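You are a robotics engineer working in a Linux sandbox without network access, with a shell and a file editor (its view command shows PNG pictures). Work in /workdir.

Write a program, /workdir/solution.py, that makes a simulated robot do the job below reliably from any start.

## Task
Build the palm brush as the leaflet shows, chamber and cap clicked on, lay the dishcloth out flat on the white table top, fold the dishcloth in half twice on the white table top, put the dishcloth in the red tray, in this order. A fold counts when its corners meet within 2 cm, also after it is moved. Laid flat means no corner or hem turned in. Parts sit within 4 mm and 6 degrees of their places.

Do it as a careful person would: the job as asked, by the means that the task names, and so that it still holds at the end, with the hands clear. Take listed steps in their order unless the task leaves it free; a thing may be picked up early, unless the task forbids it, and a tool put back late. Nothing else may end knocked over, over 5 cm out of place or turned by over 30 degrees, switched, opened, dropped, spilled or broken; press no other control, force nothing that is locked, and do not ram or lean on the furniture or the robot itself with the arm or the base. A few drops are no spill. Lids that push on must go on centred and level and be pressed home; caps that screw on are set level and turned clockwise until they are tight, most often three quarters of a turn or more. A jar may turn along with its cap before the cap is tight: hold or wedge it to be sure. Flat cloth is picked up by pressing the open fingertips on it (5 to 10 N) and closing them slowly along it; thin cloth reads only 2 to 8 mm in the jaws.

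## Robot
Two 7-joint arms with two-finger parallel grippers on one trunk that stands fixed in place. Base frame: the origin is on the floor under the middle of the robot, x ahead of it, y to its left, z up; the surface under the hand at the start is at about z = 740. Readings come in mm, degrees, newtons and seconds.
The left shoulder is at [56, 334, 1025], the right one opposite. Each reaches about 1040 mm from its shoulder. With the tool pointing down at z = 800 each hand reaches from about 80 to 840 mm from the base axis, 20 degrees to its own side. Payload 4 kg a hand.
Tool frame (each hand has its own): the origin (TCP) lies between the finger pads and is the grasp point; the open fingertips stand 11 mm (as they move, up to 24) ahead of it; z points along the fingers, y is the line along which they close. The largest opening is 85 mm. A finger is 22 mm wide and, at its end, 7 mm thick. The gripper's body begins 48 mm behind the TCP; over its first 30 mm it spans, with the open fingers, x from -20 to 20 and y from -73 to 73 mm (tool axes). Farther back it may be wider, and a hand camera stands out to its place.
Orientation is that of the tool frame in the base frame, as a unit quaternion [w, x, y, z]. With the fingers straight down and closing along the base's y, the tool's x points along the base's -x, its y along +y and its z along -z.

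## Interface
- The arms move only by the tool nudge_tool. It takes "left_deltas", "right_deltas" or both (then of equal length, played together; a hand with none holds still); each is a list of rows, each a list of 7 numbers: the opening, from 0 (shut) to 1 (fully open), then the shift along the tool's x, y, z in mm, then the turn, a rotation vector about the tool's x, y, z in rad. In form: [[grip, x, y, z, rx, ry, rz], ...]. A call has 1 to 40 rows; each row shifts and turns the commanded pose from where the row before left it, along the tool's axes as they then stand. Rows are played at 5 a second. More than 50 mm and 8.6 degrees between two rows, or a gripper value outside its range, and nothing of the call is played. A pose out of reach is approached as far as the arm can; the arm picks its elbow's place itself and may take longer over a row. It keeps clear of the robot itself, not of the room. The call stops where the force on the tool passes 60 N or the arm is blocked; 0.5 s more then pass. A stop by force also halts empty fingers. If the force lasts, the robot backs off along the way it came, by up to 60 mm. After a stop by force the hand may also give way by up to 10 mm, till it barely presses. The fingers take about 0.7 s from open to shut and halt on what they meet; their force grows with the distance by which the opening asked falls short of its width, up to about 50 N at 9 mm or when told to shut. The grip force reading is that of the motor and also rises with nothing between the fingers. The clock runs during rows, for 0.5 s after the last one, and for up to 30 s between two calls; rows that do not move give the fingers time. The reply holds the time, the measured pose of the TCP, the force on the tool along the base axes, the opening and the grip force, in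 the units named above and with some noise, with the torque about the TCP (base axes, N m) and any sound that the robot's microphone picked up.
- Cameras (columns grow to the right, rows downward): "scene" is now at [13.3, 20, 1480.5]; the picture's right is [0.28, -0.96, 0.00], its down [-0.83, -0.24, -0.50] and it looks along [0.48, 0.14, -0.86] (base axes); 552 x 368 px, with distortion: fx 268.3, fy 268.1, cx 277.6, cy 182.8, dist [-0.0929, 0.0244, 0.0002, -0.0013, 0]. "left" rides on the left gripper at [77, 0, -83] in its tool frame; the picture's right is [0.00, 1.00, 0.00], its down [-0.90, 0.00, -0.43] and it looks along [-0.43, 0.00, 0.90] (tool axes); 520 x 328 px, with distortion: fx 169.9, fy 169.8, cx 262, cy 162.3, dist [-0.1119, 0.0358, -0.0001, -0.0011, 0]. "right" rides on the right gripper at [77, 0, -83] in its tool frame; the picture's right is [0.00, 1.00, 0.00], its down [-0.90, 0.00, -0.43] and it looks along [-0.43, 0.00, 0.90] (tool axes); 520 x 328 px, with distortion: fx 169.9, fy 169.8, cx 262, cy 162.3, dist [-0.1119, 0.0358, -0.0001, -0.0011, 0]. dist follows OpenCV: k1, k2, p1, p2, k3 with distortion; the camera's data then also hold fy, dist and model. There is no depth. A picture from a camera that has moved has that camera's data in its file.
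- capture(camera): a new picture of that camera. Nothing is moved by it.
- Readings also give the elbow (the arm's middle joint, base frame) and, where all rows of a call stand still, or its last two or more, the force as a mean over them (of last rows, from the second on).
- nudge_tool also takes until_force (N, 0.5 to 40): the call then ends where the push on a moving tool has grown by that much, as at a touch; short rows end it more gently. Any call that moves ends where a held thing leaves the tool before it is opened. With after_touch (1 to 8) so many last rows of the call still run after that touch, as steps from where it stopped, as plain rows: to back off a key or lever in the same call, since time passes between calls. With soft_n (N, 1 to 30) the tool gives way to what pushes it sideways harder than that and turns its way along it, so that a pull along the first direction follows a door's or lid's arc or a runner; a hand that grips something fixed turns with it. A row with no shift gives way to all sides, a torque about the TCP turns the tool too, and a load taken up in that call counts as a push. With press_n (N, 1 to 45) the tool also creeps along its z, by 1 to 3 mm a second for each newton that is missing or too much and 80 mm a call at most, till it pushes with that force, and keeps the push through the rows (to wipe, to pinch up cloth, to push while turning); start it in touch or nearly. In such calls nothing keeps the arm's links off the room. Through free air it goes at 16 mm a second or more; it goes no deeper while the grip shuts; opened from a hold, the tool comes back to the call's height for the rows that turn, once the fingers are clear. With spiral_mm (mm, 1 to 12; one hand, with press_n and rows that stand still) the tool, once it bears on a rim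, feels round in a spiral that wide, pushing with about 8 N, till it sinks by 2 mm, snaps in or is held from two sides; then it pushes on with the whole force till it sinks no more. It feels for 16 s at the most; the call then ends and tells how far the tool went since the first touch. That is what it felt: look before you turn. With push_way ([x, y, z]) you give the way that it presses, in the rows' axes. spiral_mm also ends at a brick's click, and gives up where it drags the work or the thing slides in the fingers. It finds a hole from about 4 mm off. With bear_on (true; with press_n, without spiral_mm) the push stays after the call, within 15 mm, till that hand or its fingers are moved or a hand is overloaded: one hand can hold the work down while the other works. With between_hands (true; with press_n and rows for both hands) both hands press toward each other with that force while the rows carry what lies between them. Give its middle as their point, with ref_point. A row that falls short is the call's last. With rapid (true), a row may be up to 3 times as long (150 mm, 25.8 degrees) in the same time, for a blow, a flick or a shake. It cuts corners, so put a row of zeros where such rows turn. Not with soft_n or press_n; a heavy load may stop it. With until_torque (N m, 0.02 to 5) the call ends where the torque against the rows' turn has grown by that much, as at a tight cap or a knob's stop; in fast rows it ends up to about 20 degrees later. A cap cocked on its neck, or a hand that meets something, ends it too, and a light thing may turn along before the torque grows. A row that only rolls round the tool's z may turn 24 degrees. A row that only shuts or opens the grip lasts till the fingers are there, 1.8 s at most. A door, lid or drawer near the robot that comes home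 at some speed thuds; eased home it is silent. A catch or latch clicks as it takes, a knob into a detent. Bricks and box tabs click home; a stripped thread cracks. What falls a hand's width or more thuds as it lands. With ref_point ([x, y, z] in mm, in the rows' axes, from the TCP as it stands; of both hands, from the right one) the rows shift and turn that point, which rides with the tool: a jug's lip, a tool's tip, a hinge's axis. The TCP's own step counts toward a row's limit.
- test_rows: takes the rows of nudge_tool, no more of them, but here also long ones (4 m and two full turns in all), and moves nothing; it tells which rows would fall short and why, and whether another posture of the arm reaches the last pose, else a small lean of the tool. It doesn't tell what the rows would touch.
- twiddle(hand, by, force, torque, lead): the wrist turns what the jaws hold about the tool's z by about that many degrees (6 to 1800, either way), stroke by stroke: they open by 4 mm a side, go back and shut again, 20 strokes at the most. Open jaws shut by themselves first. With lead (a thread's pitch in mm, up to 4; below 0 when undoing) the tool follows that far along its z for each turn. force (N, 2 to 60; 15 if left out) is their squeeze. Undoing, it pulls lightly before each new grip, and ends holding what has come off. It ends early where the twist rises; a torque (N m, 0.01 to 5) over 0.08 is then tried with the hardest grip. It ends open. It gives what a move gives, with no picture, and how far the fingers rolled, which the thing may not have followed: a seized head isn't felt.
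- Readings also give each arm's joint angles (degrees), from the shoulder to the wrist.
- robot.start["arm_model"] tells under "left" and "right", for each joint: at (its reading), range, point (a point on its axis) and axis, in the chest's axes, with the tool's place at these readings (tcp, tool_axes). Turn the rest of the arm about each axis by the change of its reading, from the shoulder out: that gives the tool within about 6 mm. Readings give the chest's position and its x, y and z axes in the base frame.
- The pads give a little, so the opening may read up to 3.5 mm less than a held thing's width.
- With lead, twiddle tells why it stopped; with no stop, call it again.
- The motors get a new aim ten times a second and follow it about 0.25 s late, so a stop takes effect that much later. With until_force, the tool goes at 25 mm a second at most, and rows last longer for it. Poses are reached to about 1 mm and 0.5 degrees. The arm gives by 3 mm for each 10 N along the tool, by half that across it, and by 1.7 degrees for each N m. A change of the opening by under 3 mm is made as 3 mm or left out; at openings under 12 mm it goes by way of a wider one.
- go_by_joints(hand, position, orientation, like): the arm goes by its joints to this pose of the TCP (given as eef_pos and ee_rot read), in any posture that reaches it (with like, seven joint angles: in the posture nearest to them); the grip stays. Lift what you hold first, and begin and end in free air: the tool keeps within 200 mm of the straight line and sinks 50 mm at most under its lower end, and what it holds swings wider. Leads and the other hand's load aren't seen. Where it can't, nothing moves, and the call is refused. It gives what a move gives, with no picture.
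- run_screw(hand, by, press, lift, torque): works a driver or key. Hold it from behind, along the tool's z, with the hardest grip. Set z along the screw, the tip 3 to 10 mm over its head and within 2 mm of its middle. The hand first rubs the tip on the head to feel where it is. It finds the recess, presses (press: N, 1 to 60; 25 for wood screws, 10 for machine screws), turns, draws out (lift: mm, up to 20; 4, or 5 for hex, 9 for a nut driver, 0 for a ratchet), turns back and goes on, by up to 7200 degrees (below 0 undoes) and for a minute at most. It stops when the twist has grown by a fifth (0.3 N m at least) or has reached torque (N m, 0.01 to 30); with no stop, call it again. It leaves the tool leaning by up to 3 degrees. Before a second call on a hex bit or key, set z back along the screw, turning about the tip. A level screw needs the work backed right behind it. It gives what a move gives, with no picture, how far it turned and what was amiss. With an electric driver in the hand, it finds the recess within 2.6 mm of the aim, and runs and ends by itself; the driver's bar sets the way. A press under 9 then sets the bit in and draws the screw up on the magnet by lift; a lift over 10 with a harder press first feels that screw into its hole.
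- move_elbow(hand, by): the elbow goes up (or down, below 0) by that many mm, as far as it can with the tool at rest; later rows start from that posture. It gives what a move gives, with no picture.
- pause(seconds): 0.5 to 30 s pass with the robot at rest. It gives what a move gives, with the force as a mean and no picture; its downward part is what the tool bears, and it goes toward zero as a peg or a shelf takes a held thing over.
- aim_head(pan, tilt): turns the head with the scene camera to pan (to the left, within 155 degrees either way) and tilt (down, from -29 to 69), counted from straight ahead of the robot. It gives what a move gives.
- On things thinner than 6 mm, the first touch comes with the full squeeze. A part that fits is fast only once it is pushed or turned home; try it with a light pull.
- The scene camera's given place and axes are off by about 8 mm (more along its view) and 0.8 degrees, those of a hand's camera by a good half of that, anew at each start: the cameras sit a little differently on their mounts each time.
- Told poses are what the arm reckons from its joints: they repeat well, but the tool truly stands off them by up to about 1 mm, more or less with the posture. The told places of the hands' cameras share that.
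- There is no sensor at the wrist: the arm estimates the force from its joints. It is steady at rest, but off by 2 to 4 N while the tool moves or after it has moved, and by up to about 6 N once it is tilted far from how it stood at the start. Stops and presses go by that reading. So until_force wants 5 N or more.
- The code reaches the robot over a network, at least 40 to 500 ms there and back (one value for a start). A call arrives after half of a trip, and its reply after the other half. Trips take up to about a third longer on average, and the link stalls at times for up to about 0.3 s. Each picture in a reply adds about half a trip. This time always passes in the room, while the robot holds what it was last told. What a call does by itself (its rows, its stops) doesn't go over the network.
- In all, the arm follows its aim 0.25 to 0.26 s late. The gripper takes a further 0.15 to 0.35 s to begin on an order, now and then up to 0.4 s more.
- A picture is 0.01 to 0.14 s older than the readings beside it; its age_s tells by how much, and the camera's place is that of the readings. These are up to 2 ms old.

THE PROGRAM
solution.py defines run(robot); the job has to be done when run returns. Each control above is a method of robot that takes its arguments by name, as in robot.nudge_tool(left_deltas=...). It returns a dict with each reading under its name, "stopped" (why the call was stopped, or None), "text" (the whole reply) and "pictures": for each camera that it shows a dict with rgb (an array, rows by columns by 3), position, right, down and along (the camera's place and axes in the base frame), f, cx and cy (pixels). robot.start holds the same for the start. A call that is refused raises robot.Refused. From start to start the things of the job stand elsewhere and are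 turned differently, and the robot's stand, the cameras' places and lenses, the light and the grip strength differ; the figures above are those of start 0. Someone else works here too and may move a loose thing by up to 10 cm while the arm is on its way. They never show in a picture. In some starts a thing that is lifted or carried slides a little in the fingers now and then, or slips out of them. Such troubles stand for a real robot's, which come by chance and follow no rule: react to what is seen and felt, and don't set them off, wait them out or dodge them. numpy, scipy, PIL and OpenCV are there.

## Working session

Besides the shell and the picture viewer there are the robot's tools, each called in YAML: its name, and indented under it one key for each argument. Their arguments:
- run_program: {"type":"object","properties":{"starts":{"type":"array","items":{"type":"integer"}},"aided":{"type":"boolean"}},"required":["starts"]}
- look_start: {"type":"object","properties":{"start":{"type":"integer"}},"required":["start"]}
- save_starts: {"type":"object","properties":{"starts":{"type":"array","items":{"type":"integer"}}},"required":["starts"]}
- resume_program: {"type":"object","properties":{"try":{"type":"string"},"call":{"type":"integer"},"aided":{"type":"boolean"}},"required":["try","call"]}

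Start 0 reads:
time: 0.0
left_eef_pos: [455.8, 295.8, 1050.8]
left_ee_rot: [0.0, 0.0, 1.0, 0.0]
left_wrist_force: [0.0, 0.0, 0.0]
left_wrist_torque: [0.0, 0.0, 0.0]
left_grip_width: 85.2
left_grasp_force: 0.1
left_joint angles: [-42.1, 27.3, -71.6, 89.7, 26.1, 81.9, 148.7]
left_elbow: [193.0, 462.9, 1401.2]
right_eef_pos: [450.8, -90.6, 1032.2]
right_ee_rot: [0.0, 0.0, 1.0, 0.0]
right_wrist_force: [0.0, 0.0, 0.0]
right_wrist_torque: [0.0, 0.0, 0.0]
right_grip_width: 85.2
right_grasp_force: 0.1
right_joint angles: [12.3, 24.1, -29.0, 81.7, 11.7, 77.2, 138.2]
right_elbow: [226.9, -300.0, 1409.8]
chest position: [0.0, -0.1, 1024.9]
chest axes: [[1.0, 0.0004, 0.0], [-0.0004, 1.0, 0.0], [0.0, 0.0, 1.0]]
head pan, tilt: [16.1, 59.8]
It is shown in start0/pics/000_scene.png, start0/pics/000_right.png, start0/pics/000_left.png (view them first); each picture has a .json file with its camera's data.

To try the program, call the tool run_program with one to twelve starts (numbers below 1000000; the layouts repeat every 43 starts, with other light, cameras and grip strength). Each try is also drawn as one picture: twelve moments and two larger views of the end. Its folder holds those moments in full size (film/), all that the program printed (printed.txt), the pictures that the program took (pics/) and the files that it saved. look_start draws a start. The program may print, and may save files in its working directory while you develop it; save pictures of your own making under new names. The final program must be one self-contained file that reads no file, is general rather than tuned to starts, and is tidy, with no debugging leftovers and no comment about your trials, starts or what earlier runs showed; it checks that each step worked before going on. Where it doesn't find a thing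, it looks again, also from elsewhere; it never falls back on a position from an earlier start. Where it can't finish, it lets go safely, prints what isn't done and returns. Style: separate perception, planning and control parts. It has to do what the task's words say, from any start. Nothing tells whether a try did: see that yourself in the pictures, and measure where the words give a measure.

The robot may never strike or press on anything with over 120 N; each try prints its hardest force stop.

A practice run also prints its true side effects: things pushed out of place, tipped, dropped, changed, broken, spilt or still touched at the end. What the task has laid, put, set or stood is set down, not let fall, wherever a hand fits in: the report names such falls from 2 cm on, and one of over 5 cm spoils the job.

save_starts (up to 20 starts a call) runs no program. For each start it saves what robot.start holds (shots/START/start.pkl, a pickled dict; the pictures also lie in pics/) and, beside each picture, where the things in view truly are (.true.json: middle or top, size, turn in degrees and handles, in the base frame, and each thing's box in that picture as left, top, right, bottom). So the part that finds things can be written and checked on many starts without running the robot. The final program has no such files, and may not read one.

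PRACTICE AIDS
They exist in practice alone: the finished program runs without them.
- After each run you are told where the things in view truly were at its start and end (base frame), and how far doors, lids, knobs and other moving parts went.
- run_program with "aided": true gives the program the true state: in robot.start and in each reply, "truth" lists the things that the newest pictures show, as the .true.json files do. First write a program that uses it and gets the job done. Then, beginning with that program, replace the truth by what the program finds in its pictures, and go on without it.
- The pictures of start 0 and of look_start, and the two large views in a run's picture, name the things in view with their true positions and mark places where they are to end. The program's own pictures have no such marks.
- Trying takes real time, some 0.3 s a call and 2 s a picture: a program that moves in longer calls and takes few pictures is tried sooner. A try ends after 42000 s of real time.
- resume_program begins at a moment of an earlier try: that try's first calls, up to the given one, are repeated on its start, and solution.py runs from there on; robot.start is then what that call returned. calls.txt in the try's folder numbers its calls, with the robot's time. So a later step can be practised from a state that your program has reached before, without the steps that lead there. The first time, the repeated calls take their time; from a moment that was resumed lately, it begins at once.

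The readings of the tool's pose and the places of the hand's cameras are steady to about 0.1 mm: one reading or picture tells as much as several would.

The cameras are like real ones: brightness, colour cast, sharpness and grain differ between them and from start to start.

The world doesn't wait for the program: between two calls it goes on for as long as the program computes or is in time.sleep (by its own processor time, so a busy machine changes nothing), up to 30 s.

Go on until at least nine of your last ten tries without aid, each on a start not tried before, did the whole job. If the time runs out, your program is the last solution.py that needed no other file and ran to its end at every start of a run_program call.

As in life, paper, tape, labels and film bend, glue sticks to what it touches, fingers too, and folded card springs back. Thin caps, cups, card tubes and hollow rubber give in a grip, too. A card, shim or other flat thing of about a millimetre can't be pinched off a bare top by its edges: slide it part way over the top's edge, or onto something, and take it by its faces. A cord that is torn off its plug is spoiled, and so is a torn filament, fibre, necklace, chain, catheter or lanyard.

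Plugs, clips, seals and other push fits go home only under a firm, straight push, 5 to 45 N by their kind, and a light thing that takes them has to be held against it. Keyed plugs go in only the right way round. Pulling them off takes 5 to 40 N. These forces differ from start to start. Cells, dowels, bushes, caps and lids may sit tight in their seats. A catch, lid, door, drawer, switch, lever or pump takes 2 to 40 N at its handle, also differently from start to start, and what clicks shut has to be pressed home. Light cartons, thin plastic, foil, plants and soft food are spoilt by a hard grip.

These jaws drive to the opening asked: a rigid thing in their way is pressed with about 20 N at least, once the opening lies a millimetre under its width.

```bash
cd /workdir; ls -laR . | head -50; cat start0/pics/*.json; nproc; free -g; python3 -c "import sys, numpy, scipy, cv2, PIL; print(sys.version, numpy.__version__, scipy.__version__, cv2.__version__, PIL.__version__)"; pip list 2>/dev/null
```

```text
.:
total 16
drwxr-xr-x  4 agent agent 4096 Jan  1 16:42 .
drwxr-xr-x 22 root  root  4096 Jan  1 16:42 ..
drwxr-xr-x  2 agent agent 4096 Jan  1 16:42 pics
drwxr-xr-x  3 agent agent 4096 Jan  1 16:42 start0

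./pics:
total 8
drwxr-xr-x 2 agent agent 4096 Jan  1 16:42 .
drwxr-xr-x 4 agent agent 4096 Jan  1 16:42 ..

./start0:
total 12
drwxr-xr-x 3 agent agent 4096 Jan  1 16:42 .
drwxr-xr-x 4 agent agent 4096 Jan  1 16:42 ..
drwxr-xr-x 2 agent agent 4096 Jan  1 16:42 pics

./start0/pics:
total 800
drwxr-xr-x 2 agent agent   4096 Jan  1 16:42 .
drwxr-xr-x 3 agent agent   4096 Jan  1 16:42 ..
-rw-r--r-- 1 agent agent    274 Jan  1  1970 000_left.json
-rw-r--r-- 1 agent agent 239368 Jan  1  1970 000_left.png
-rw-r--r-- 1 agent agent    273 Jan  1  1970 000_right.json
-rw-r--r-- 1 agent agent 237027 Jan  1  1970 000_right.png
-rw-r--r-- 1 agent agent    273 Jan  1  1970 000_scene.json
-rw-r--r-- 1 agent agent 317311 Jan  1  1970 000_scene.png
{"position": [378.4, 296.1, 1134.0], "right": [0.0008, 1.0, 0.0001], "down": [0.9024, -0.0008, 0.4309], "along": [0.4309, -0.0003, -0.9024], "f": 169.9, "cx": 262.0, "cy": 162.3, "fy": 169.8, "dist": [-0.1119, 0.0358, -0.0001, -0.0011, 0], "model": "radial", "age_s": 0.073}{"position": [374.2, -90.2, 1115.4], "right": [0.0008, 1.0, 0.0009], "down": [0.9025, -0.0011, 0.4307], "along": [0.4307, 0.0004, -0.9025], "f": 169.9, "cx": 262.0, "cy": 162.3, "fy": 169.8, "dist": [-0.1119, 0.0358, -0.0001, -0.0011, 0], "model": "radial", "age_s": 0.084}{"position": [13.3, 20.0, 1480.5], "right": [0.2779, -0.9606, 0.0], "down": [-0.8302, -0.2402, -0.5031], "along": [0.4832, 0.1398, -0.8643], "f": 268.3, "cx": 277.6, "cy": 182.8, "fy": 268.1, "dist": [-0.0929, 0.0244, 0.0002, -0.0013, 0], "model": "radial", "age_s": 0.093}2
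               total        used        free      shared  buff/cache   available
Mem:               3           0           3           0           0           3
Swap:              0           0           0
3.13.15 (main, Aug  5 2026, 12:25:43) [GCC 15.3.0] 2.3.5 1.16.1 4.12.0 12.3.0
```

View /workdir/start0/pics/000_scene.png

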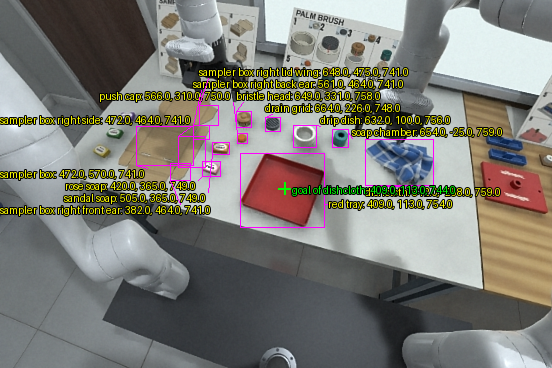

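View /workdir/start0/pics/000_right.png

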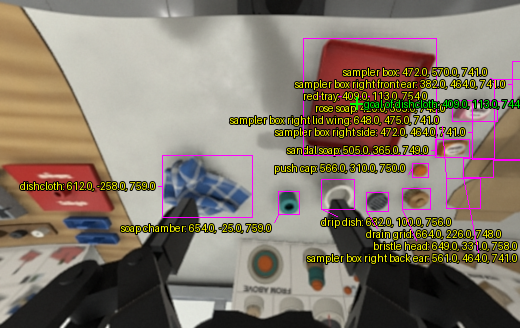

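View /workdir/start0/pics/000_left.png

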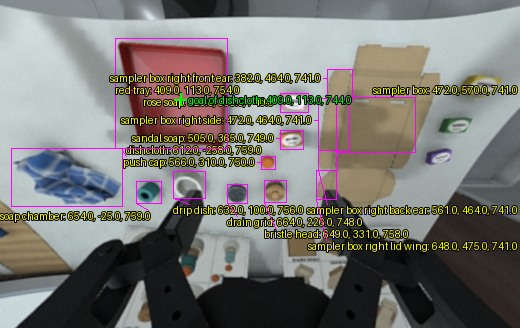

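save_starts:
  starts: [0,1,2,3,4,5,6,7,8,9,10,11,12,13,14,15,16,17,18,19]

```text
shots/0: start.pkl, pics/000_scene.true.json, pics/000_right.true.json, pics/000_left.true.json
shots/1: start.pkl, pics/000_scene.true.json, pics/000_right.true.json, pics/000_left.true.json
shots/2: start.pkl, pics/000_scene.true.json, pics/000_right.true.json, pics/000_left.true.json
shots/3: start.pkl, pics/000_scene.true.json, pics/000_right.true.json, pics/000_left.true.json
shots/4: start.pkl, pics/000_scene.true.json, pics/000_right.true.json, pics/000_left.true.json
shots/5: start.pkl, pics/000_scene.true.json, pics/000_right.true.json, pics/000_left.true.json
shots/6: start.pkl, pics/000_scene.true.json, pics/000_right.true.json, pics/000_left.true.json
shots/7: start.pkl, pics/000_scene.true.json, pics/000_right.true.json, pics/000_left.true.json
shots/8: start.pkl, pics/000_scene.true.json, pics/000_right.true.json, pics/000_left.true.json
shots/9: start.pkl, pics/000_scene.true.json, pics/000_right.true.json, pics/000_left.true.json
shots/10: start.pkl, pics/000_scene.true.json, pics/000_right.true.json, pics/000_left.true.json
shots/11: start.pkl, pics/000_scene.true.json, pics/000_right.true.json, pics/000_left.true.json
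shots/12: start.pkl, pics/000_scene.true.json, pics/000_right.true.json, pics/000_left.true.json
shots/13: start.pkl, pics/000_scene.true.json, pics/000_right.true.json, pics/000_left.true.json
shots/14: start.pkl, pics/000_scene.true.json, pics/000_right.true.json, pics/000_left.true.json
shots/15: start.pkl, pics/000_scene.true.json, pics/000_right.true.json, pics/000_left.true.json
shots/16: start.pkl, pics/000_scene.true.json, pics/000_right.true.json, pics/000_left.true.json
shots/17: start.pkl, pics/000_scene.true.json, pics/000_right.true.json, pics/000_left.true.json
shots/18: start.pkl, pics/000_scene.true.json, pics/000_right.true.json, pics/000_left.true.json
shots/19: start.pkl, pics/000_scene.true.json, pics/000_right.true.json, pics/000_left.true.json
```

```bash
cd /workdir; ls -R shots/0; for f in shots/0/pics/*.true.json; do echo $f; cat $f; echo; done; python3 -c "
import pickle
s=pickle.load(open('shots/0/start.pkl','rb'))
for k,v in s.items():
    if k=='pictures':
        for c,p in v.items():
            print(c,{a:(b if a!='rgb' else b.shape) for a,b in p.items()})
    else: print(k,':',v)
"
```

```text
shots/0:
pics
start.pkl

shots/0/pics:
000_left.json
000_left.png
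000_left.true.json
000_right.json
000_right.png
000_right.true.json
000_scene.json
000_scene.png
000_scene.true.json
shots/0/pics/000_left.true.json
{"time_s": 0.0, "things": [{"name": "drip dish", "centre": [632.0, 100.0, 756.0], "size": [76.0, 76.0, 33.0], "yaw": -81.0, "tilt": 0, "foot_top_z": [740.0, 773.0], "box": [173, 171, 205, 198]}, {"name": "drain grid", "centre": [664.0, 226.0, 748.0], "size": [55.0, 55.0, 16.0], "yaw": 148.0, "tilt": 0, "foot_top_z": [740.0, 756.0], "box": [227, 184, 247, 203]}, {"name": "bristle head", "centre": [649.0, 331.0, 758.0], "size": [54.0, 54.0, 36.0], "yaw": 83.0, "tilt": 0, "foot_top_z": [740.0, 776.0], "box": [264, 180, 286, 202]}, {"name": "soap chamber", "centre": [654.0, -25.0, 759.0], "size": [48.0, 48.0, 38.0], "yaw": 49.0, "tilt": 0, "foot_top_z": [740.0, 778.0], "box": [136, 181, 161, 203]}, {"name": "push cap", "centre": [566.0, 310.0, 750.0], "size": [34.0, 34.0, 20.0], "yaw": -161.0, "tilt": 0, "foot_top_z": [740.0, 760.0], "box": [261, 156, 275, 169]}, {"name": "dishcloth", "centre": [612.0, -258.0, 759.0], "corners": [[517.0, -240.0, 770.0], [626.0, -347.0, 756.0], [721.0, -338.0, 741.0], [642.0, -118.0, 741.0]], "top_z": 801.0, "own_corners": [[576.0, -238.0, 741.0], [589.0, -326.0, 741.0], [721.0, -338.0, 741.0], [642.0, -118.0, 741.0]], "lies_open": 0.34, "box": [11, 148, 122, 206]}, {"name": "white table top", "top": [660.0, 200.0, 740.0], "size": [1380.0, 790.0], "yaw": 90.0}, {"name": "set tray", "top": [409.0, 113.0, 744.0], "size": [200.0, 190.0], "yaw": -95.0}, {"name": "rose soap", "centre": [420.0, 365.0, 749.0], "size": [52.0, 34.0, 18.0], "yaw": -95.0, "tilt": 0, "foot_top_z": [740.0, 758.0], "box": [280, 93, 308, 112]}, {"name": "sandal soap", "centre": [505.0, 365.0, 749.0], "size": [52.0, 34.0, 18.0],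 "yaw": -81.0, "tilt": 0, "foot_top_z": [740.0, 758.0], "box": [280, 130, 303, 149]}, {"name": "sampler box right side", "centre": [472.0, 464.0, 741.0], "moves": "turns", "axis": [-1.0, 0.0, 0.0], "pivot": [472.0, 489.0, 741.0], "now": -0.0, "shut_open": [90.0, 0.0], "box": [318, 98, 349, 150]}, {"name": "red tray", "centre": [409.0, 113.0, 754.0], "size": [210.0, 200.0, 28.0], "yaw": -95.0, "tilt": 0, "foot_top_z": [740.0, 768.0], "box": [115, 38, 227, 148]}, {"name": "sampler box right front ear", "centre": [382.0, 464.0, 741.0], "handles": [[359.0, 468.0, 741.0]], "moves": "turns", "axis": [0.0, 1.0, 0.0], "pivot": [411.0, 463.0, 741.0], "now": -0.0, "shut_open": [90.0, 0.0], "box": [327, 69, 352, 100]}, {"name": "sampler box right back ear", "centre": [561.0, 464.0, 741.0], "handles": [[582.0, 468.0, 741.0]], "moves": "turns", "axis": [0.0, -1.0, 0.0], "pivot": [533.0, 463.0, 741.0], "now": 0.0, "shut_open": [90.0, 0.0], "box": [318, 150, 337, 170]}, {"name": "sampler box right lid wing", "centre": [648.0, 475.0, 741.0], "handles": [[660.0, 460.0, 741.0]], "moves": "turns", "axis": [-1.0, 0.0, 0.0], "pivot": [645.0, 493.0, 741.0], "now": 0.0, "shut_open": [90.0, 0.0], "box": [316, 170, 336, 199]}, {"name": "sampler box", "centre": [472.0, 570.0, 741.0], "size": [163.0, 129.0, 3.0], "yaw": -90.0, "tilt": 0, "foot_top_z": [740.0, 743.0], "box": [336, 97, 415, 152]}]}
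shots/0/pics/000_right.true.json
{"time_s": 0.0, "things": [{"name": "drip dish", "centre": [632.0, 100.0, 756.0], "size": [76.0, 76.0, 33.0], "yaw": -81.0, "tilt": 0, "foot_top_z": [740.0, 773.0], "box": [321, 179, 354, 209]}, {"name": "drain grid", "centre": [664.0, 226.0, 748.0], "size": [55.0, 55.0, 16.0], "yaw": 148.0, "tilt": 0, "foot_top_z": [740.0, 756.0], "box": [366, 192, 388, 211]}, {"name": "bristle head", "centre": [649.0, 331.0, 758.0], "size": [54.0, 54.0, 36.0], "yaw": 83.0, "tilt": 0, "foot_top_z": [740.0, 776.0], "box": [402, 188, 430, 209]}, {"name": "soap chamber", "centre": [654.0, -25.0, 759.0], "size": [48.0, 48.0, 38.0], "yaw": 49.0, "tilt": 0, "foot_top_z": [740.0, 778.0], "box": [278, 191, 299, 214]}, {"name": "push cap", "centre": [566.0, 310.0, 750.0], "size": [34.0, 34.0, 20.0], "yaw": -161.0, "tilt": 0, "foot_top_z": [740.0, 760.0], "box": [412, 163, 428, 177]}, {"name": "dishcloth", "centre": [612.0, -258.0, 759.0], "corners": [[517.0, -240.0, 770.0], [626.0, -347.0, 756.0], [721.0, -338.0, 741.0], [642.0, -118.0, 741.0]], "top_z": 801.0, "own_corners": [[576.0, -238.0, 741.0], [589.0, -326.0, 741.0], [721.0, -338.0, 741.0], [642.0, -118.0, 741.0]], "lies_open": 0.34, "box": [162, 155, 252, 217]}, {"name": "white table top", "top": [660.0, 200.0, 740.0], "size": [1380.0, 790.0], "yaw": 90.0}, {"name": "set tray", "top": [409.0, 113.0, 744.0], "size": [200.0, 190.0], "yaw": -95.0}, {"name": "rose soap", "centre": [420.0, 365.0, 749.0], "size": [52.0, 34.0, 18.0], "yaw": -95.0, "tilt": 0, "foot_top_z": [740.0, 758.0], "box": [452, 100, 497, 121]}, {"name": "sandal soap", "centre": [505.0, 365.0, 749.0], "size": [52.0, 34.0, 18.0], "yaw": -81.0, "tilt": 0, "foot_top_z": [740.0, 758.0], "box": [435, 139, 469, 157]}, {"name": "sampler box right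 side", "centre": [472.0, 464.0, 741.0], "moves": "turns", "axis": [-1.0, 0.0, 0.0], "pivot": [472.0, 489.0, 741.0], "now": -0.0, "shut_open": [90.0, 0.0], "box": [472, 101, 549, 159]}, {"name": "red tray", "centre": [409.0, 113.0, 754.0], "size": [210.0, 200.0, 28.0], "yaw": -95.0, "tilt": 0, "foot_top_z": [740.0, 768.0], "box": [303, 38, 436, 155]}, {"name": "sampler box right front ear", "centre": [382.0, 464.0, 741.0], "handles": [[359.0, 468.0, 741.0]], "moves": "turns", "axis": [0.0, 1.0, 0.0], "pivot": [411.0, 463.0, 741.0], "now": -0.0, "shut_open": [90.0, 0.0], "box": [512, 61, 595, 105]}, {"name": "sampler box right back ear", "centre": [561.0, 464.0, 741.0], "handles": [[582.0, 468.0, 741.0]], "moves": "turns", "axis": [0.0, -1.0, 0.0], "pivot": [533.0, 463.0, 741.0], "now": 0.0, "shut_open": [90.0, 0.0], "box": [463, 158, 493, 177]}, {"name": "sampler box right lid wing", "centre": [648.0, 475.0, 741.0], "handles": [[660.0, 460.0, 741.0]], "moves": "turns", "axis": [-1.0, 0.0, 0.0], "pivot": [645.0, 493.0, 741.0], "now": 0.0, "shut_open": [90.0, 0.0], "box": [446, 178, 480, 208]}, {"name": "sampler box", "centre": [472.0, 570.0, 741.0], "size": [163.0, 129.0, 3.0], "yaw": -90.0, "tilt": 0, "foot_top_z": [740.0, 743.0], "box": [494, 79, 755, 160]}]}
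shots/0/pics/000_scene.true.json
{"time_s": 0.0, "things": [{"name": "drip dish", "centre": [632.0, 100.0, 756.0], "size": [76.0, 76.0, 33.0], "yaw": -81.0, "tilt": 0, "foot_top_z": [740.0, 773.0], "box": [293, 125, 316, 147]}, {"name": "drain grid", "centre": [664.0, 226.0, 748.0], "size": [55.0, 55.0, 16.0], "yaw": 148.0, "tilt": 0, "foot_top_z": [740.0, 756.0], "box": [265, 117, 280, 131]}, {"name": "bristle head", "centre": [649.0, 331.0, 758.0], "size": [54.0, 54.0, 36.0], "yaw": 83.0, "tilt": 0, "foot_top_z": [740.0, 776.0], "box": [236, 111, 251, 127]}, {"name": "soap chamber", "centre": [654.0, -25.0, 759.0], "size": [48.0, 48.0, 38.0], "yaw": 49.0, "tilt": 0, "foot_top_z": [740.0, 778.0], "box": [332, 129, 348, 147]}, {"name": "push cap", "centre": [566.0, 310.0, 750.0], "size": [34.0, 34.0, 20.0], "yaw": -161.0, "tilt": 0, "foot_top_z": [740.0, 760.0], "box": [237, 133, 247, 143]}, {"name": "dishcloth", "centre": [612.0, -258.0, 759.0], "corners": [[517.0, -240.0, 770.0], [626.0, -347.0, 756.0], [721.0, -338.0, 741.0], [642.0, -118.0, 741.0]], "top_z": 801.0, "own_corners": [[576.0, -238.0, 741.0], [589.0, -326.0, 741.0], [721.0, -338.0, 741.0], [642.0, -118.0, 741.0]], "lies_open": 0.34, "box": [365, 139, 433, 185]}, {"name": "white table top", "top": [660.0, 200.0, 740.0], "size": [1380.0, 790.0], "yaw": 90.0}, {"name": "set tray", "top": [409.0, 113.0, 744.0], "size": [200.0, 190.0], "yaw": -95.0}, {"name": "rose soap", "centre": [420.0, 365.0, 749.0], "size": [52.0, 34.0, 18.0], "yaw": -95.0, "tilt": 0, "foot_top_z": [740.0, 758.0], "box": [202, 161, 220, 176]}, {"name": "sandal soap", "centre": [505.0, 365.0, 749.0], "size": [52.0, 34.0, 18.0], "yaw": -81.0, "tilt": 0, "foot_top_z": [740.0, 758.0], "box": [212, 142, 229, 154]}, {"name": "sampler box right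 side", "centre": [472.0, 464.0, 741.0], "moves": "turns", "axis": [-1.0, 0.0, 0.0], "pivot": [472.0, 489.0, 741.0], "now": -0.0, "shut_open": [90.0, 0.0], "box": [178, 136, 205, 167]}, {"name": "red tray", "centre": [409.0, 113.0, 754.0], "size": [210.0, 200.0, 28.0], "yaw": -95.0, "tilt": 0, "foot_top_z": [740.0, 768.0], "box": [240, 153, 324, 227]}, {"name": "sampler box right front ear", "centre": [382.0, 464.0, 741.0], "handles": [[359.0, 468.0, 741.0]], "moves": "turns", "axis": [0.0, 1.0, 0.0], "pivot": [411.0, 463.0, 741.0], "now": -0.0, "shut_open": [90.0, 0.0], "box": [170, 163, 190, 180]}, {"name": "sampler box right back ear", "centre": [561.0, 464.0, 741.0], "handles": [[582.0, 468.0, 741.0]], "moves": "turns", "axis": [0.0, -1.0, 0.0], "pivot": [533.0, 463.0, 741.0], "now": 0.0, "shut_open": [90.0, 0.0], "box": [193, 125, 209, 139]}, {"name": "sampler box right lid wing", "centre": [648.0, 475.0, 741.0], "handles": [[660.0, 460.0, 741.0]], "moves": "turns", "axis": [-1.0, 0.0, 0.0], "pivot": [645.0, 493.0, 741.0], "now": 0.0, "shut_open": [90.0, 0.0], "box": [199, 105, 218, 125]}, {"name": "sampler box", "centre": [472.0, 570.0, 741.0], "size": [163.0, 129.0, 3.0], "yaw": -90.0, "tilt": 0, "foot_top_z": [740.0, 743.0], "box": [136, 126, 193, 165]}]}
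stopped : None
text : time: 0.0
left_eef_pos: [455.8, 295.8, 1050.8]
left_ee_rot: [0.0, 0.0, 1.0, 0.0]
left_wrist_force: [0.0, 0.0, 0.0]
left_wrist_torque: [0.0, 0.0, 0.0]
left_grip_width: 85.2
left_grasp_force: 0.1
left_joint angles: [-42.1, 27.3, -71.6, 89.7, 26.1, 81.9, 148.7]
left_elbow: [193.0, 462.9, 1401.2]
right_eef_pos: [450.8, -90.6, 1032.2]
right_ee_rot: [0.0, 0.0, 1.0, 0.0]
right_wrist_force: [0.0, 0.0, 0.0]
right_wrist_torque: [0.0, 0.0, 0.0]
right_grip_width: 85.2
right_grasp_force: 0.1
right_joint angles: [12.3, 24.1, -29.0, 81.7, 11.7, 77.2, 138.2]
right_elbow: [226.9, -300.0, 1409.8]
chest position: [0.0, -0.1, 1024.9]
chest axes: [[1.0, 0.0004, 0.0], [-0.0004, 1.0, 0.0], [0.0, 0.0, 1.0]]
head pan, tilt: [16.1, 59.8]
time : 0.0
left_eef_pos : [455.8, 295.8, 1050.8]
left_ee_rot : [0.0, 0.0, 1.0, 0.0]
left_wrist_force : [0.0, 0.0, 0.0]
left_wrist_torque : [0.0, 0.0, 0.0]
left_grip_width : 85.2
left_grasp_force : 0.1
left_joint angles : [-42.1, 27.3, -71.6, 89.7, 26.1, 81.9, 148.7]
left_elbow : [193.0, 462.9, 1401.2]
right_eef_pos : [450.8, -90.6, 1032.2]
right_ee_rot : [0.0, 0.0, 1.0, 0.0]
right_wrist_force : [0.0, 0.0, 0.0]
right_wrist_torque : [0.0, 0.0, 0.0]
right_grip_width : 85.2
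right_grasp_force : 0.1
right_joint angles : [12.3, 24.1, -29.0, 81.7, 11.7, 77.2, 138.2]
right_elbow : [226.9, -300.0, 1409.8]
chest position : [0.0, -0.1, 1024.9]
chest axes : [[1.0, 0.0004, 0.0], [-0.0004, 1.0, 0.0], [0.0, 0.0, 1.0]]
head pan, tilt : [16.1, 59.8]
scene {'position': array([  13.3,   20. , 1480.5]), 'right': array([ 0.2779, -0.9606,  0.    ]), 'down': array([-0.8302, -0.2402, -0.5031]), 'along': array([ 0.4832,  0.1398, -0.8643]), 'f': 268.3, 'cx': 277.6, 'cy': 182.8, 'fy': 268.1, 'dist': array([-0.0929,  0.0244,  0.0002, -0.0013,  0.    ]), 'model': 'radial', 'age_s': 0.093, 'rgb': (368, 552, 3)}
right {'position': array([ 374.2,  -90.2, 1115.4]), 'right': array([8.e-04, 1.e+00, 9.e-04]), 'down': array([ 0.9025, -0.0011,  0.4307]), 'along': array([ 4.307e-01,  4.000e-04, -9.025e-01]), 'f': 169.9, 'cx': 262.0, 'cy': 162.3, 'fy': 169.8, 'dist': array([-1.119e-01,  3.580e-02, -1.000e-04, -1.100e-03,  0.000e+00]), 'model': 'radial', 'age_s': 0.084, 'rgb': (328, 520, 3)}
left {'position': array([ 378.4,  296.1, 1134. ]), 'right': array([8.e-04, 1.e+00, 1.e-04]), 'down': array([ 9.024e-01, -8.000e-04,  4.309e-01]), 'along': array([ 4.309e-01, -3.000e-04, -9.024e-01]), 'f': 169.9, 'cx': 262.0, 'cy': 162.3, 'fy': 169.8, 'dist': array([-1.119e-01,  3.580e-02, -1.000e-04, -1.100e-03,  0.000e+00]), 'model': 'radial', 'age_s': 0.073, 'rgb': (328, 520, 3)}
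arm_model : {'left': {'at': [-42.13, 27.32, -71.65, 89.72, 26.07, 81.92, 148.67], 'range': [[-175.0, 175.0], [-126.0, 126.0], [-175.0, 175.0], [2.0, 145.0], [-175.0, 175.0], [-117.0, 117.0], [-175.0, 175.0]], 'point': [[60.0, 330.0, -128.4], [56.4, 334.0, 0.0], [123.7, 403.5, 186.9], [192.7, 463.1, 376.6], [366.3, 350.8, 350.2], [455.9, 296.1, 335.4], [455.8, 295.8, 167.9]], 'axis': [[0.0, 0.0, -1.0], [-0.6708, 0.7416, 0.0], [0.3404, 0.3078, 0.8885], [0.4142, 0.7992, -0.4356], [0.8458, -0.5147, -0.1401], [0.5198, 0.8543, -0.0005], [0.0001, -0.0006, -1.0]], 'slides': [False, False, False, False, False, False, False], 'tcp': [455.8, 295.7, 25.9], 'tool_axes': [[-1.0, -0.0002, -0.0001], [-0.0002, 1.0, -0.0006], [0.0001, -0.0006, -1.0]]}, 'right': {'at': [12.29, 24.1, -29.0, 81.68, 11.69, 77.23, 138.24], 'range': [[-175.0, 175.0], [-126.0, 126.0], [-175.0, 175.0], [2.0, 145.0], [-175.0, 175.0], [-117.0, 117.0], [-175.0, 175.0]], 'point': [[60.0, -330.0, -128.4], [61.1, -335.3, 0.0], [146.5, -323.2, 192.0], [226.5, -300.1, 385.3], [374.2, -159.9, 340.5], [451.1, -91.0, 317.0], [450.9, -90.8, 149.6]], 'axis': [[0.0, 0.0, 1.0], [-0.2128, 0.9771, 0.0], [-0.3991, -0.0869, -0.9128], [-0.6185, 0.7604, 0.198], [-0.7276, -0.6494, 0.2213], [-0.6658, 0.7461, 0.0004], [0.0005, -0.0002, 1.0]], 'slides': [False, False, False, False, False, False, False], 'tcp': [450.9, -90.8, 7.5], 'tool_axes': [[-1.0, 0.0002, 0.0005], [0.0002, 1.0, 0.0002], [-0.0005, 0.0002, -1.0]]}}
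```

save_starts:
  starts: [20,21,22,23,24,25,26,27,28,29,30,31,32,33,34,35,36,37,38,39]

```text
shots/20: start.pkl, pics/000_scene.true.json, pics/000_right.true.json, pics/000_left.true.json
shots/21: start.pkl, pics/000_scene.true.json, pics/000_right.true.json, pics/000_left.true.json
shots/22: start.pkl, pics/000_scene.true.json, pics/000_right.true.json, pics/000_left.true.json
shots/23: start.pkl, pics/000_scene.true.json, pics/000_right.true.json, pics/000_left.true.json
shots/24: start.pkl, pics/000_scene.true.json, pics/000_right.true.json, pics/000_left.true.json
shots/25: start.pkl, pics/000_scene.true.json, pics/000_right.true.json, pics/000_left.true.json
shots/26: start.pkl, pics/000_scene.true.json, pics/000_right.true.json, pics/000_left.true.json
shots/27: start.pkl, pics/000_scene.true.json, pics/000_right.true.json, pics/000_left.true.json
shots/28: start.pkl, pics/000_scene.true.json, pics/000_right.true.json, pics/000_left.true.json
shots/29: start.pkl, pics/000_scene.true.json, pics/000_right.true.json, pics/000_left.true.json
shots/30: start.pkl, pics/000_scene.true.json, pics/000_right.true.json, pics/000_left.true.json
shots/31: start.pkl, pics/000_scene.true.json, pics/000_right.true.json, pics/000_left.true.json
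shots/32: start.pkl, pics/000_scene.true.json, pics/000_right.true.json, pics/000_left.true.json
shots/33: start.pkl, pics/000_scene.true.json, pics/000_right.true.json, pics/000_left.true.json
shots/34: start.pkl, pics/000_scene.true.json, pics/000_right.true.json, pics/000_left.true.json
shots/35: start.pkl, pics/000_scene.true.json, pics/000_right.true.json, pics/000_left.true.json
shots/36: start.pkl, pics/000_scene.true.json, pics/000_right.true.json, pics/000_left.true.json
shots/37: start.pkl, pics/000_scene.true.json, pics/000_right.true.json, pics/000_left.true.json
shots/38: start.pkl, pics/000_scene.true.json, pics/000_right.true.json, pics/000_left.true.json
shots/39: start.pkl, pics/000_scene.true.json, pics/000_right.true.json, pics/000_left.true.json
```

save_starts:
  starts: [40,41,42,43,44,45,46,47,48,49]

```text
shots/40: start.pkl, pics/000_scene.true.json, pics/000_right.true.json, pics/000_left.true.json
shots/41: start.pkl, pics/000_scene.true.json, pics/000_right.true.json, pics/000_left.true.json
shots/42: start.pkl, pics/000_scene.true.json, pics/000_right.true.json, pics/000_left.true.json
shots/43: start.pkl, pics/000_scene.true.json, pics/000_right.true.json, pics/000_left.true.json
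shots/44: start.pkl, pics/000_scene.true.json, pics/000_right.true.json, pics/000_left.true.json
shots/45: start.pkl, pics/000_scene.true.json, pics/000_right.true.json, pics/000_left.true.json
shots/46: start.pkl, pics/000_scene.true.json, pics/000_right.true.json, pics/000_left.true.json
shots/47: start.pkl, pics/000_scene.true.json, pics/000_right.true.json, pics/000_left.true.json
shots/48: start.pkl, pics/000_scene.true.json, pics/000_right.true.json, pics/000_left.true.json
shots/49: start.pkl, pics/000_scene.true.json, pics/000_right.true.json, pics/000_left.true.json
```

```bash
cd /workdir; mkdir -p tools v; cat > tools/montage.py <<'EOF'
import sys, cv2, numpy as np
def montage(files, cols, scale=1.0, labels=None, crop=None):
    ims=[]
    for i,f in enumerate(files):
        im=cv2.imread(f) if isinstance(f,str) else f
        if crop: im=im[crop[1]:crop[3],crop[0]:crop[2]]
        im=cv2.resize(im,None,fx=scale,fy=scale,interpolation=cv2.INTER_CUBIC if scale>1 else cv2.INTER_AREA)
        if labels: cv2.putText(im,str(labels[i]),(3,15),0,0.5,(0,255,255),1)
        ims.append(im)
    h=max(i.shape[0] for i in ims); w=max(i.shape[1] for i in ims)
    rows=(len(ims)+cols-1)//cols
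    out=np.zeros((rows*h,cols*w,3),np.uint8)
    for i,im in enumerate(ims):
        out[(i//cols)*h:(i//cols)*h+im.shape[0],(i%cols)*w:(i%cols)*w+im.shape[1]]=im
    return out
if __name__=='__main__':
    out=sys.argv[1]; cols=int(sys.argv[2]); scale=float(sys.argv[3]); files=sys.argv[4:]
    cv2.imwrite(out,montage(files,cols,scale,[f.split('/')[-1][:-4] for f in files]))
EOF
python3 -c "
import sys; sys.path.insert(0,'tools')
from montage import *
for k in range(4):
    r=range(k*12,min(k*12+12,44))
    cv2.imwrite(f'v/m{k}.png',montage([f'shots/{i}/pics/000_scene.png' for i in r],3,1.0,list(r),crop=(0,0,552,300)))
cv2.imwrite('v/s0.png',montage(['shots/0/pics/000_scene.png'],1,3))
"
```

```text
(no output)
```

View /workdir/v/s0.png

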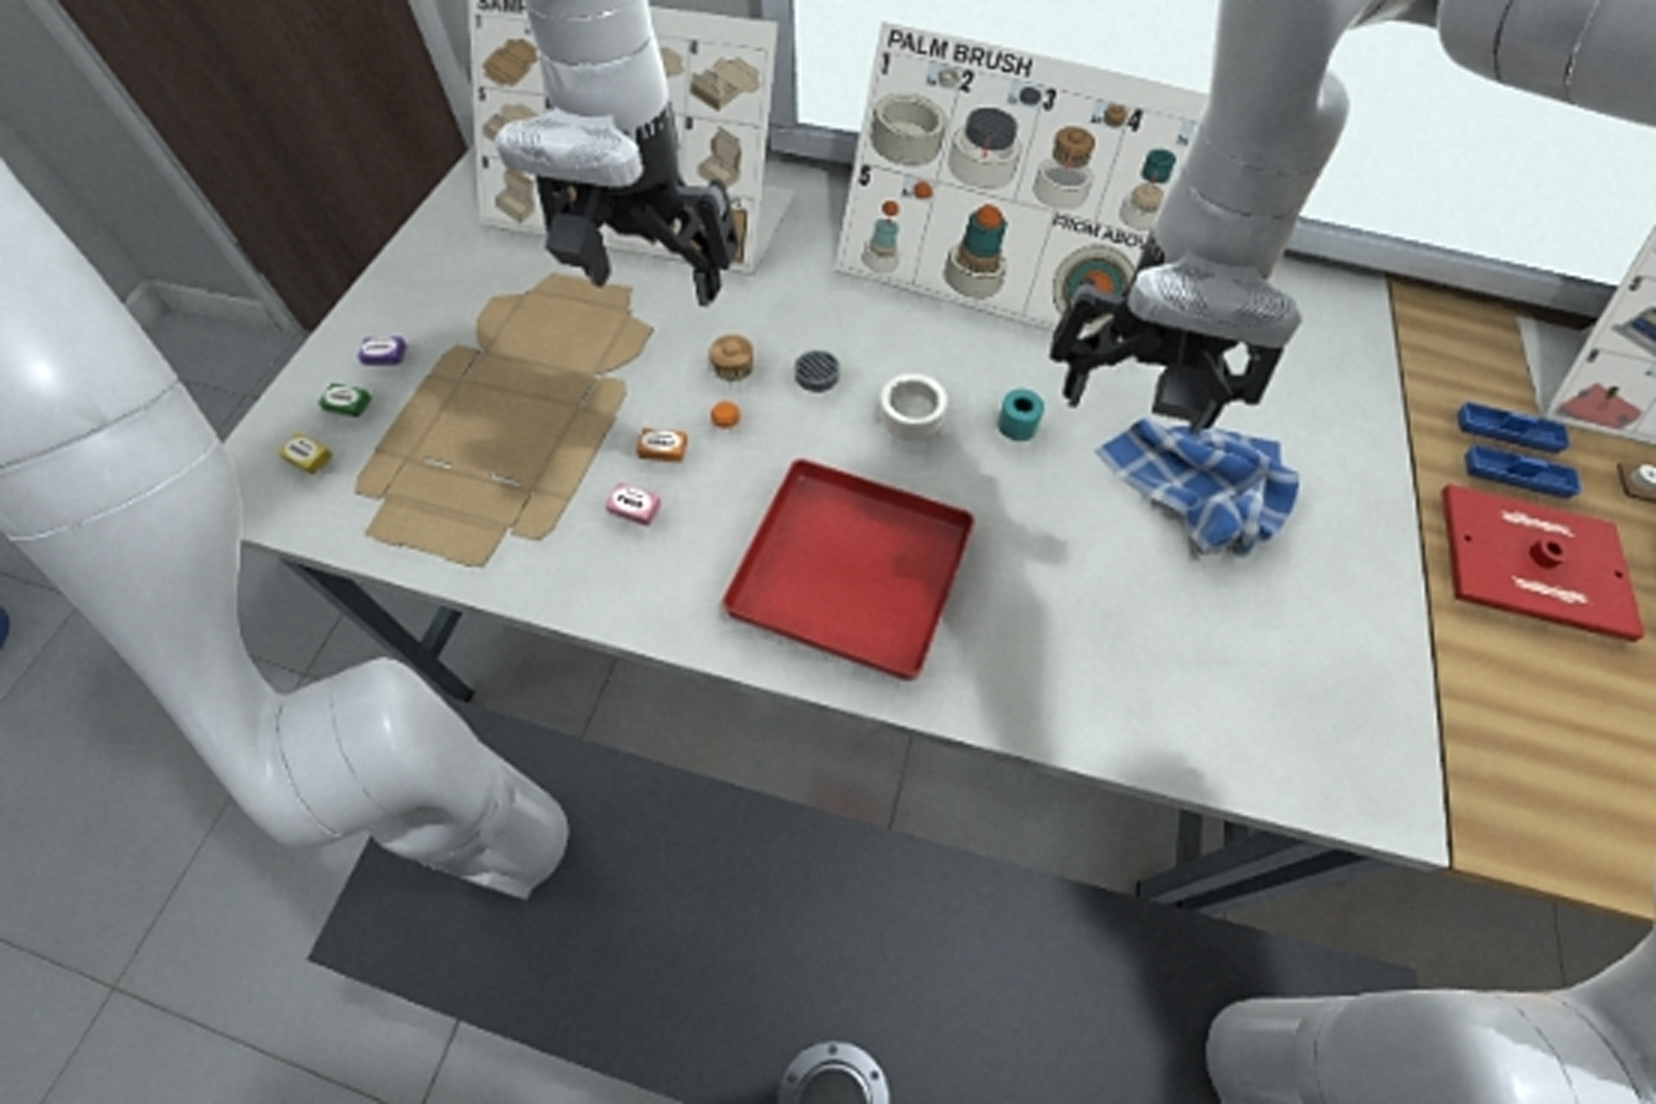

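View /workdir/v/m0.png

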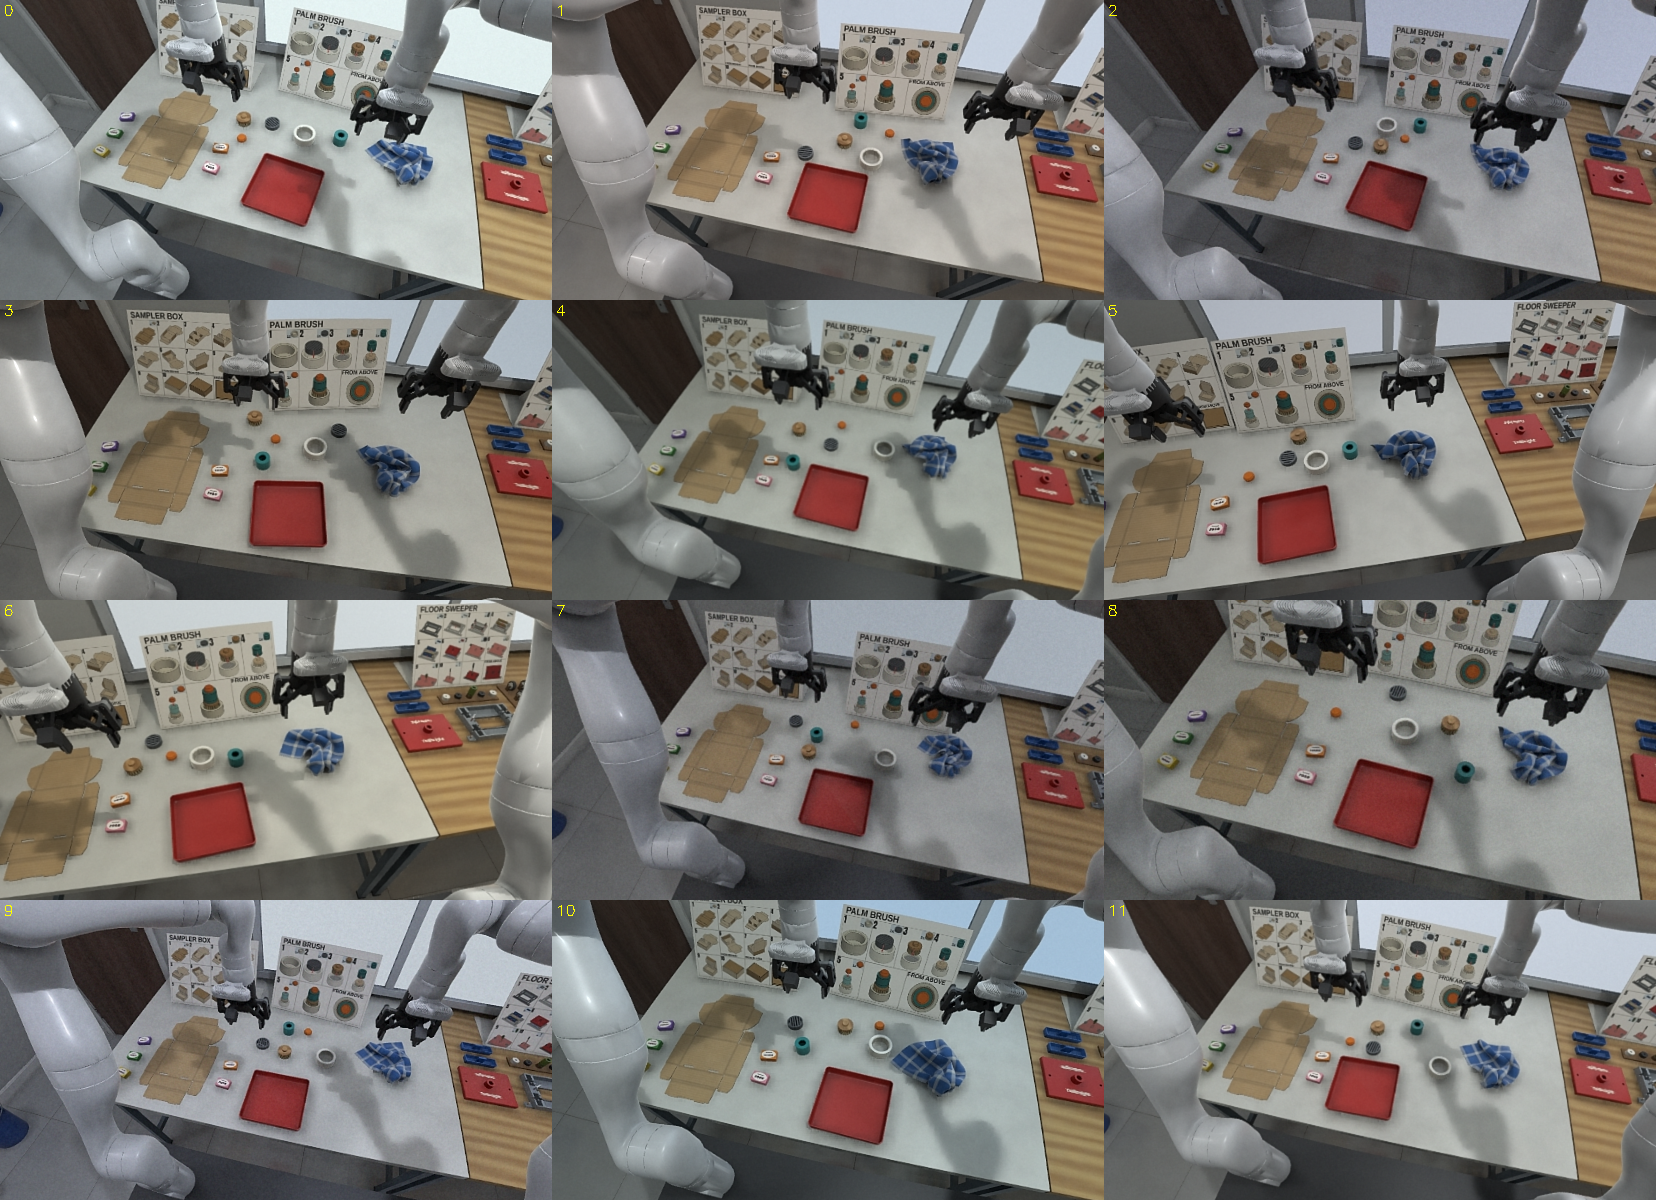

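```bash
cd /workdir; python3 -c "
import json,pickle
for i in range(50):
    T={}
    for c in ['scene','left','right']:
        for t in json.load(open(f'shots/{i}/pics/000_{c}.true.json'))['things']: T[t['name']]=t
    s=pickle.load(open(f'shots/{i}/start.pkl','rb'))
    f=lambda n: tuple(int(v) for v in T[n]['centre'][:2])
    d=T['dishcloth']
    print(i,'tab',T['white table top']['top'],T['white table top']['yaw'],'tray',f('red tray'),T['red tray']['yaw'],'cloth',f('dishcloth'),d['top_z'],d['lies_open'],[f(n) for n in ['drip dish','drain grid','bristle head','soap chamber','push cap']], s['pictures']['scene']['f'],s['pictures']['left']['f'])
"; python3 -c "
import json,pickle
for i in range(43):
    T={}
    for c in ['scene','left','right']:
        for t in json.load(open(f'shots/{i}/pics/000_{c}.true.json'))['things']: T[t['name']]=t
    d=T['dishcloth']
    print(i,[[int(x) for x in c] for c in d['own_corners']], T['drip dish']['size'], T['red tray']['size'])
"
```

```text
0 tab [660.0, 200.0, 740.0] 90.0 tray (409, 113) -95.0 cloth (612, -258) 801.0 0.34 [(632, 100), (664, 226), (649, 331), (654, -25), (566, 310)] 268.3 169.9
1 tab [660.0, 150.0, 740.0] 90.0 tray (394, 91) -92.0 cloth (589, -221) 803.0 0.33 [(559, -16), (545, 207), (620, 84), (722, 43), (693, -68)] 271.7 169.9
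2 tab [710.0, 150.0, 740.0] 90.0 tray (452, 91) -97.0 cloth (634, -267) 801.0 0.3 [(738, 156), (643, 252), (640, 156), (772, 34), (700, 80)] 265.5 169.9
3 tab [610.0, 100.0, 740.0] 90.0 tray (339, 32) -83.0 cloth (531, -276) 793.0 0.28 [(579, -27), (679, -106), (687, 195), (505, 135), (607, 108)] 269.4 169.9
4 tab [610.0, 150.0, 740.0] 90.0 tray (358, 70) -93.0 cloth (600, -263) 794.0 0.3 [(580, -78), (572, 119), (613, 254), (456, 232), (675, 97)] 242.1 169.9
5 tab [610.0, 250.0, 740.0] 90.0 tray (354, 182) -86.0 cloth (536, -182) 793.0 0.26 [(553, 116), (591, 211), (672, 175), (583, 7), (537, 334)] 281.1 169.9
6 tab [710.0, 200.0, 740.0] 90.0 tray (446, 104) -85.0 cloth (645, -237) 800.0 0.33 [(670, 124), (777, 288), (672, 340), (653, 22), (701, 224)] 309.6 169.9
7 tab [610.0, 150.0, 740.0] 90.0 tray (343, 69) -90.0 cloth (611, -288) 795.0 0.3 [(537, -63), (649, 302), (510, 210), (589, 201), (681, 70)] 246.7 169.9
8 tab [610.0, 150.0, 740.0] 90.0 tray (344, 89) -94.0 cloth (569, -280) 795.0 0.25 [(572, 84), (724, 136), (627, -40), (473, -97), (602, 301)] 314.4 169.9
9 tab [660.0, 150.0, 740.0] 90.0 tray (396, 110) -90.0 cloth (647, -297) 797.0 0.39 [(614, -40), (642, 222), (611, 124), (739, 132), (746, 49)] 239.3 169.9
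10 tab [610.0, 150.0, 740.0] 90.0 tray (343, 22) -93.0 cloth (518, -223) 800.0 0.38 [(563, -31), (608, 271), (622, 96), (509, 216), (657, -19)] 270.0 169.9
11 tab [610.0, 150.0, 740.0] 90.0 tray (367, 141) -88.0 cloth (541, -285) 804.0 0.35 [(494, -94), (531, 149), (622, 153), (654, 9), (541, 238)] 246.6 169.9
12 tab [610.0, 150.0, 740.0] 90.0 tray (339, 79) -83.0 cloth (574, -253) 797.0 0.27 [(598, 162), (693, 291), (672, 23), (462, 242), (530, 49)] 237.2 169.9
13 tab [710.0, 50.0, 740.0] 90.0 tray (439, 23) -93.0 cloth (665, -376) 796.0 0.28 [(736, -165), (721, 28), (638, 33), (749, 211), (698, -70)] 305.4 169.9
14 tab [610.0, 150.0, 740.0] 90.0 tray (368, 86) -104.0 cloth (592, -280) 797.0 0.36 [(567, -60), (581, 264), (557, 49), (694, 265), (642, 45)] 281.6 169.9
15 tab [610.0, 150.0, 740.0] 90.0 tray (336, 89) -87.0 cloth (552, -240) 796.0 0.32 [(563, -34), (676, 214), (514, 226), (659, 38), (559, 47)] 256.1 169.9
16 tab [610.0, 200.0, 740.0] 90.0 tray (364, 125) -86.0 cloth (583, -246) 803.0 0.34 [(572, 68), (645, 156), (679, 0), (669, 234), (504, -42)] 307.1 169.9
17 tab [710.0, 200.0, 740.0] 90.0 tray (431, 141) -89.0 cloth (713, -196) 799.0 0.36 [(648, 122), (749, 167), (639, 241), (569, -15), (690, -14)] 304.5 169.9
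18 tab [610.0, 150.0, 740.0] 90.0 tray (354, -2) -89.0 cloth (598, -283) 803.0 0.36 [(522, 57), (664, 95), (565, 299), (681, -78), (575, 177)] 309.5 169.9
19 tab [610.0, 150.0, 740.0] 90.0 tray (351, 129) -88.0 cloth (570, -272) 797.0 0.37 [(604, -54), (650, 207), (572, 323), (539, 141), (634, 118)] 277.7 169.9
0 [[576, -238, 741], [589, -326, 741], [721, -338, 741], [642, -118, 741]] [76.0, 76.0, 33.0] [210.0, 200.0, 28.0]
1 [[546, -189, 741], [561, -283, 741], [709, -300, 741], [679, -110, 745]] [76.0, 76.0, 33.0] [210.0, 200.0, 28.0]
2 [[604, -242, 742], [598, -336, 741], [737, -324, 741], [733, -159, 745]] [76.0, 76.0, 33.0] [210.0, 200.0, 28.0]
3 [[495, -256, 741], [465, -327, 745], [598, -353, 741], [604, -167, 742]] [76.0, 76.0, 33.0] [210.0, 200.0, 28.0]
4 [[546, -235, 741], [556, -335, 741], [715, -317, 742], [617, -139, 763]] [76.0, 76.0, 33.0] [210.0, 200.0, 28.0]
5 [[492, -155, 741], [514, -251, 744], [612, -216, 741], [598, -61, 754]] [76.0, 76.0, 33.0] [210.0, 200.0, 28.0]
6 [[599, -199, 741], [610, -298, 741], [732, -310, 741], [660, -114, 741]] [76.0, 76.0, 33.0] [210.0, 200.0, 28.0]
7 [[567, -252, 741], [554, -343, 741], [673, -333, 741], [633, -177, 741]] [76.0, 76.0, 33.0] [210.0, 200.0, 28.0]
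8 [[532, -222, 741], [527, -336, 746], [654, -329, 741], [658, -180, 754]] [76.0, 76.0, 33.0] [210.0, 200.0, 28.0]
9 [[606, -280, 741], [617, -375, 741], [792, -356, 742], [681, -155, 741]] [76.0, 76.0, 33.0] [210.0, 200.0, 28.0]
10 [[465, -209, 741], [515, -290, 741], [638, -240, 741], [522, -71, 741]] [76.0, 76.0, 33.0] [210.0, 200.0, 28.0]
11 [[486, -239, 741], [504, -342, 741], [641, -360, 741], [616, -161, 741]] [76.0, 76.0, 33.0] [210.0, 200.0, 28.0]
12 [[547, -237, 741], [535, -316, 741], [671, -327, 741], [645, -142, 744]] [76.0, 76.0, 33.0] [210.0, 200.0, 28.0]
13 [[644, -335, 741], [617, -421, 741], [729, -464, 741], [750, -276, 741]] [76.0, 76.0, 33.0] [210.0, 200.0, 28.0]
14 [[551, -240, 743], [530, -334, 743], [692, -393, 741], [642, -161, 741]] [76.0, 76.0, 33.0] [210.0, 200.0, 28.0]
15 [[514, -217, 741], [525, -306, 741], [634, -307, 741], [617, -110, 741]] [76.0, 76.0, 33.0] [210.0, 200.0, 28.0]
16 [[555, -193, 741], [529, -290, 741], [643, -319, 741], [662, -128, 741]] [76.0, 76.0, 33.0] [210.0, 200.0, 28.0]
17 [[679, -175, 741], [677, -260, 741], [814, -247, 741], [730, -69, 741]] [76.0, 76.0, 33.0] [210.0, 200.0, 28.0]
18 [[552, -252, 741], [571, -349, 741], [671, -359, 741], [627, -143, 741]] [76.0, 76.0, 33.0] [210.0, 200.0, 28.0]
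19 [[499, -212, 741], [533, -331, 741], [695, -354, 741], [594, -142, 741]] [76.0, 76.0, 33.0] [210.0, 200.0, 28.0]Traceback (most recent call last):
  File "<string>", line 10, in <module>
    print(i,'tab',T['white table top']['top'],T['white table top']['yaw'],'tray',f('red tray'),T['red tray']['yaw'],'cloth',f('dishcloth'),d['top_z'],d['lies_open'],[f(n) for n in ['drip dish','drain grid','bristle head','soap chamber','push cap']], s['pictures']['scene']['f'],s['pictures']['left']['f'])
                                                                                 ~^^^^^^^^^^^^
  File "<string>", line 8, in <lambda>
    f=lambda n: tuple(int(v) for v in T[n]['centre'][:2])
                                      ~^^^
KeyError: 'red tray'
Traceback (most recent call last):
  File "<string>", line 8, in <module>
    print(i,[[int(x) for x in c] for c in d['own_corners']], T['drip dish']['size'], T['red tray']['size'])
                                                                                     ~^^^^^^^^^^^^
KeyError: 'red tray'
```

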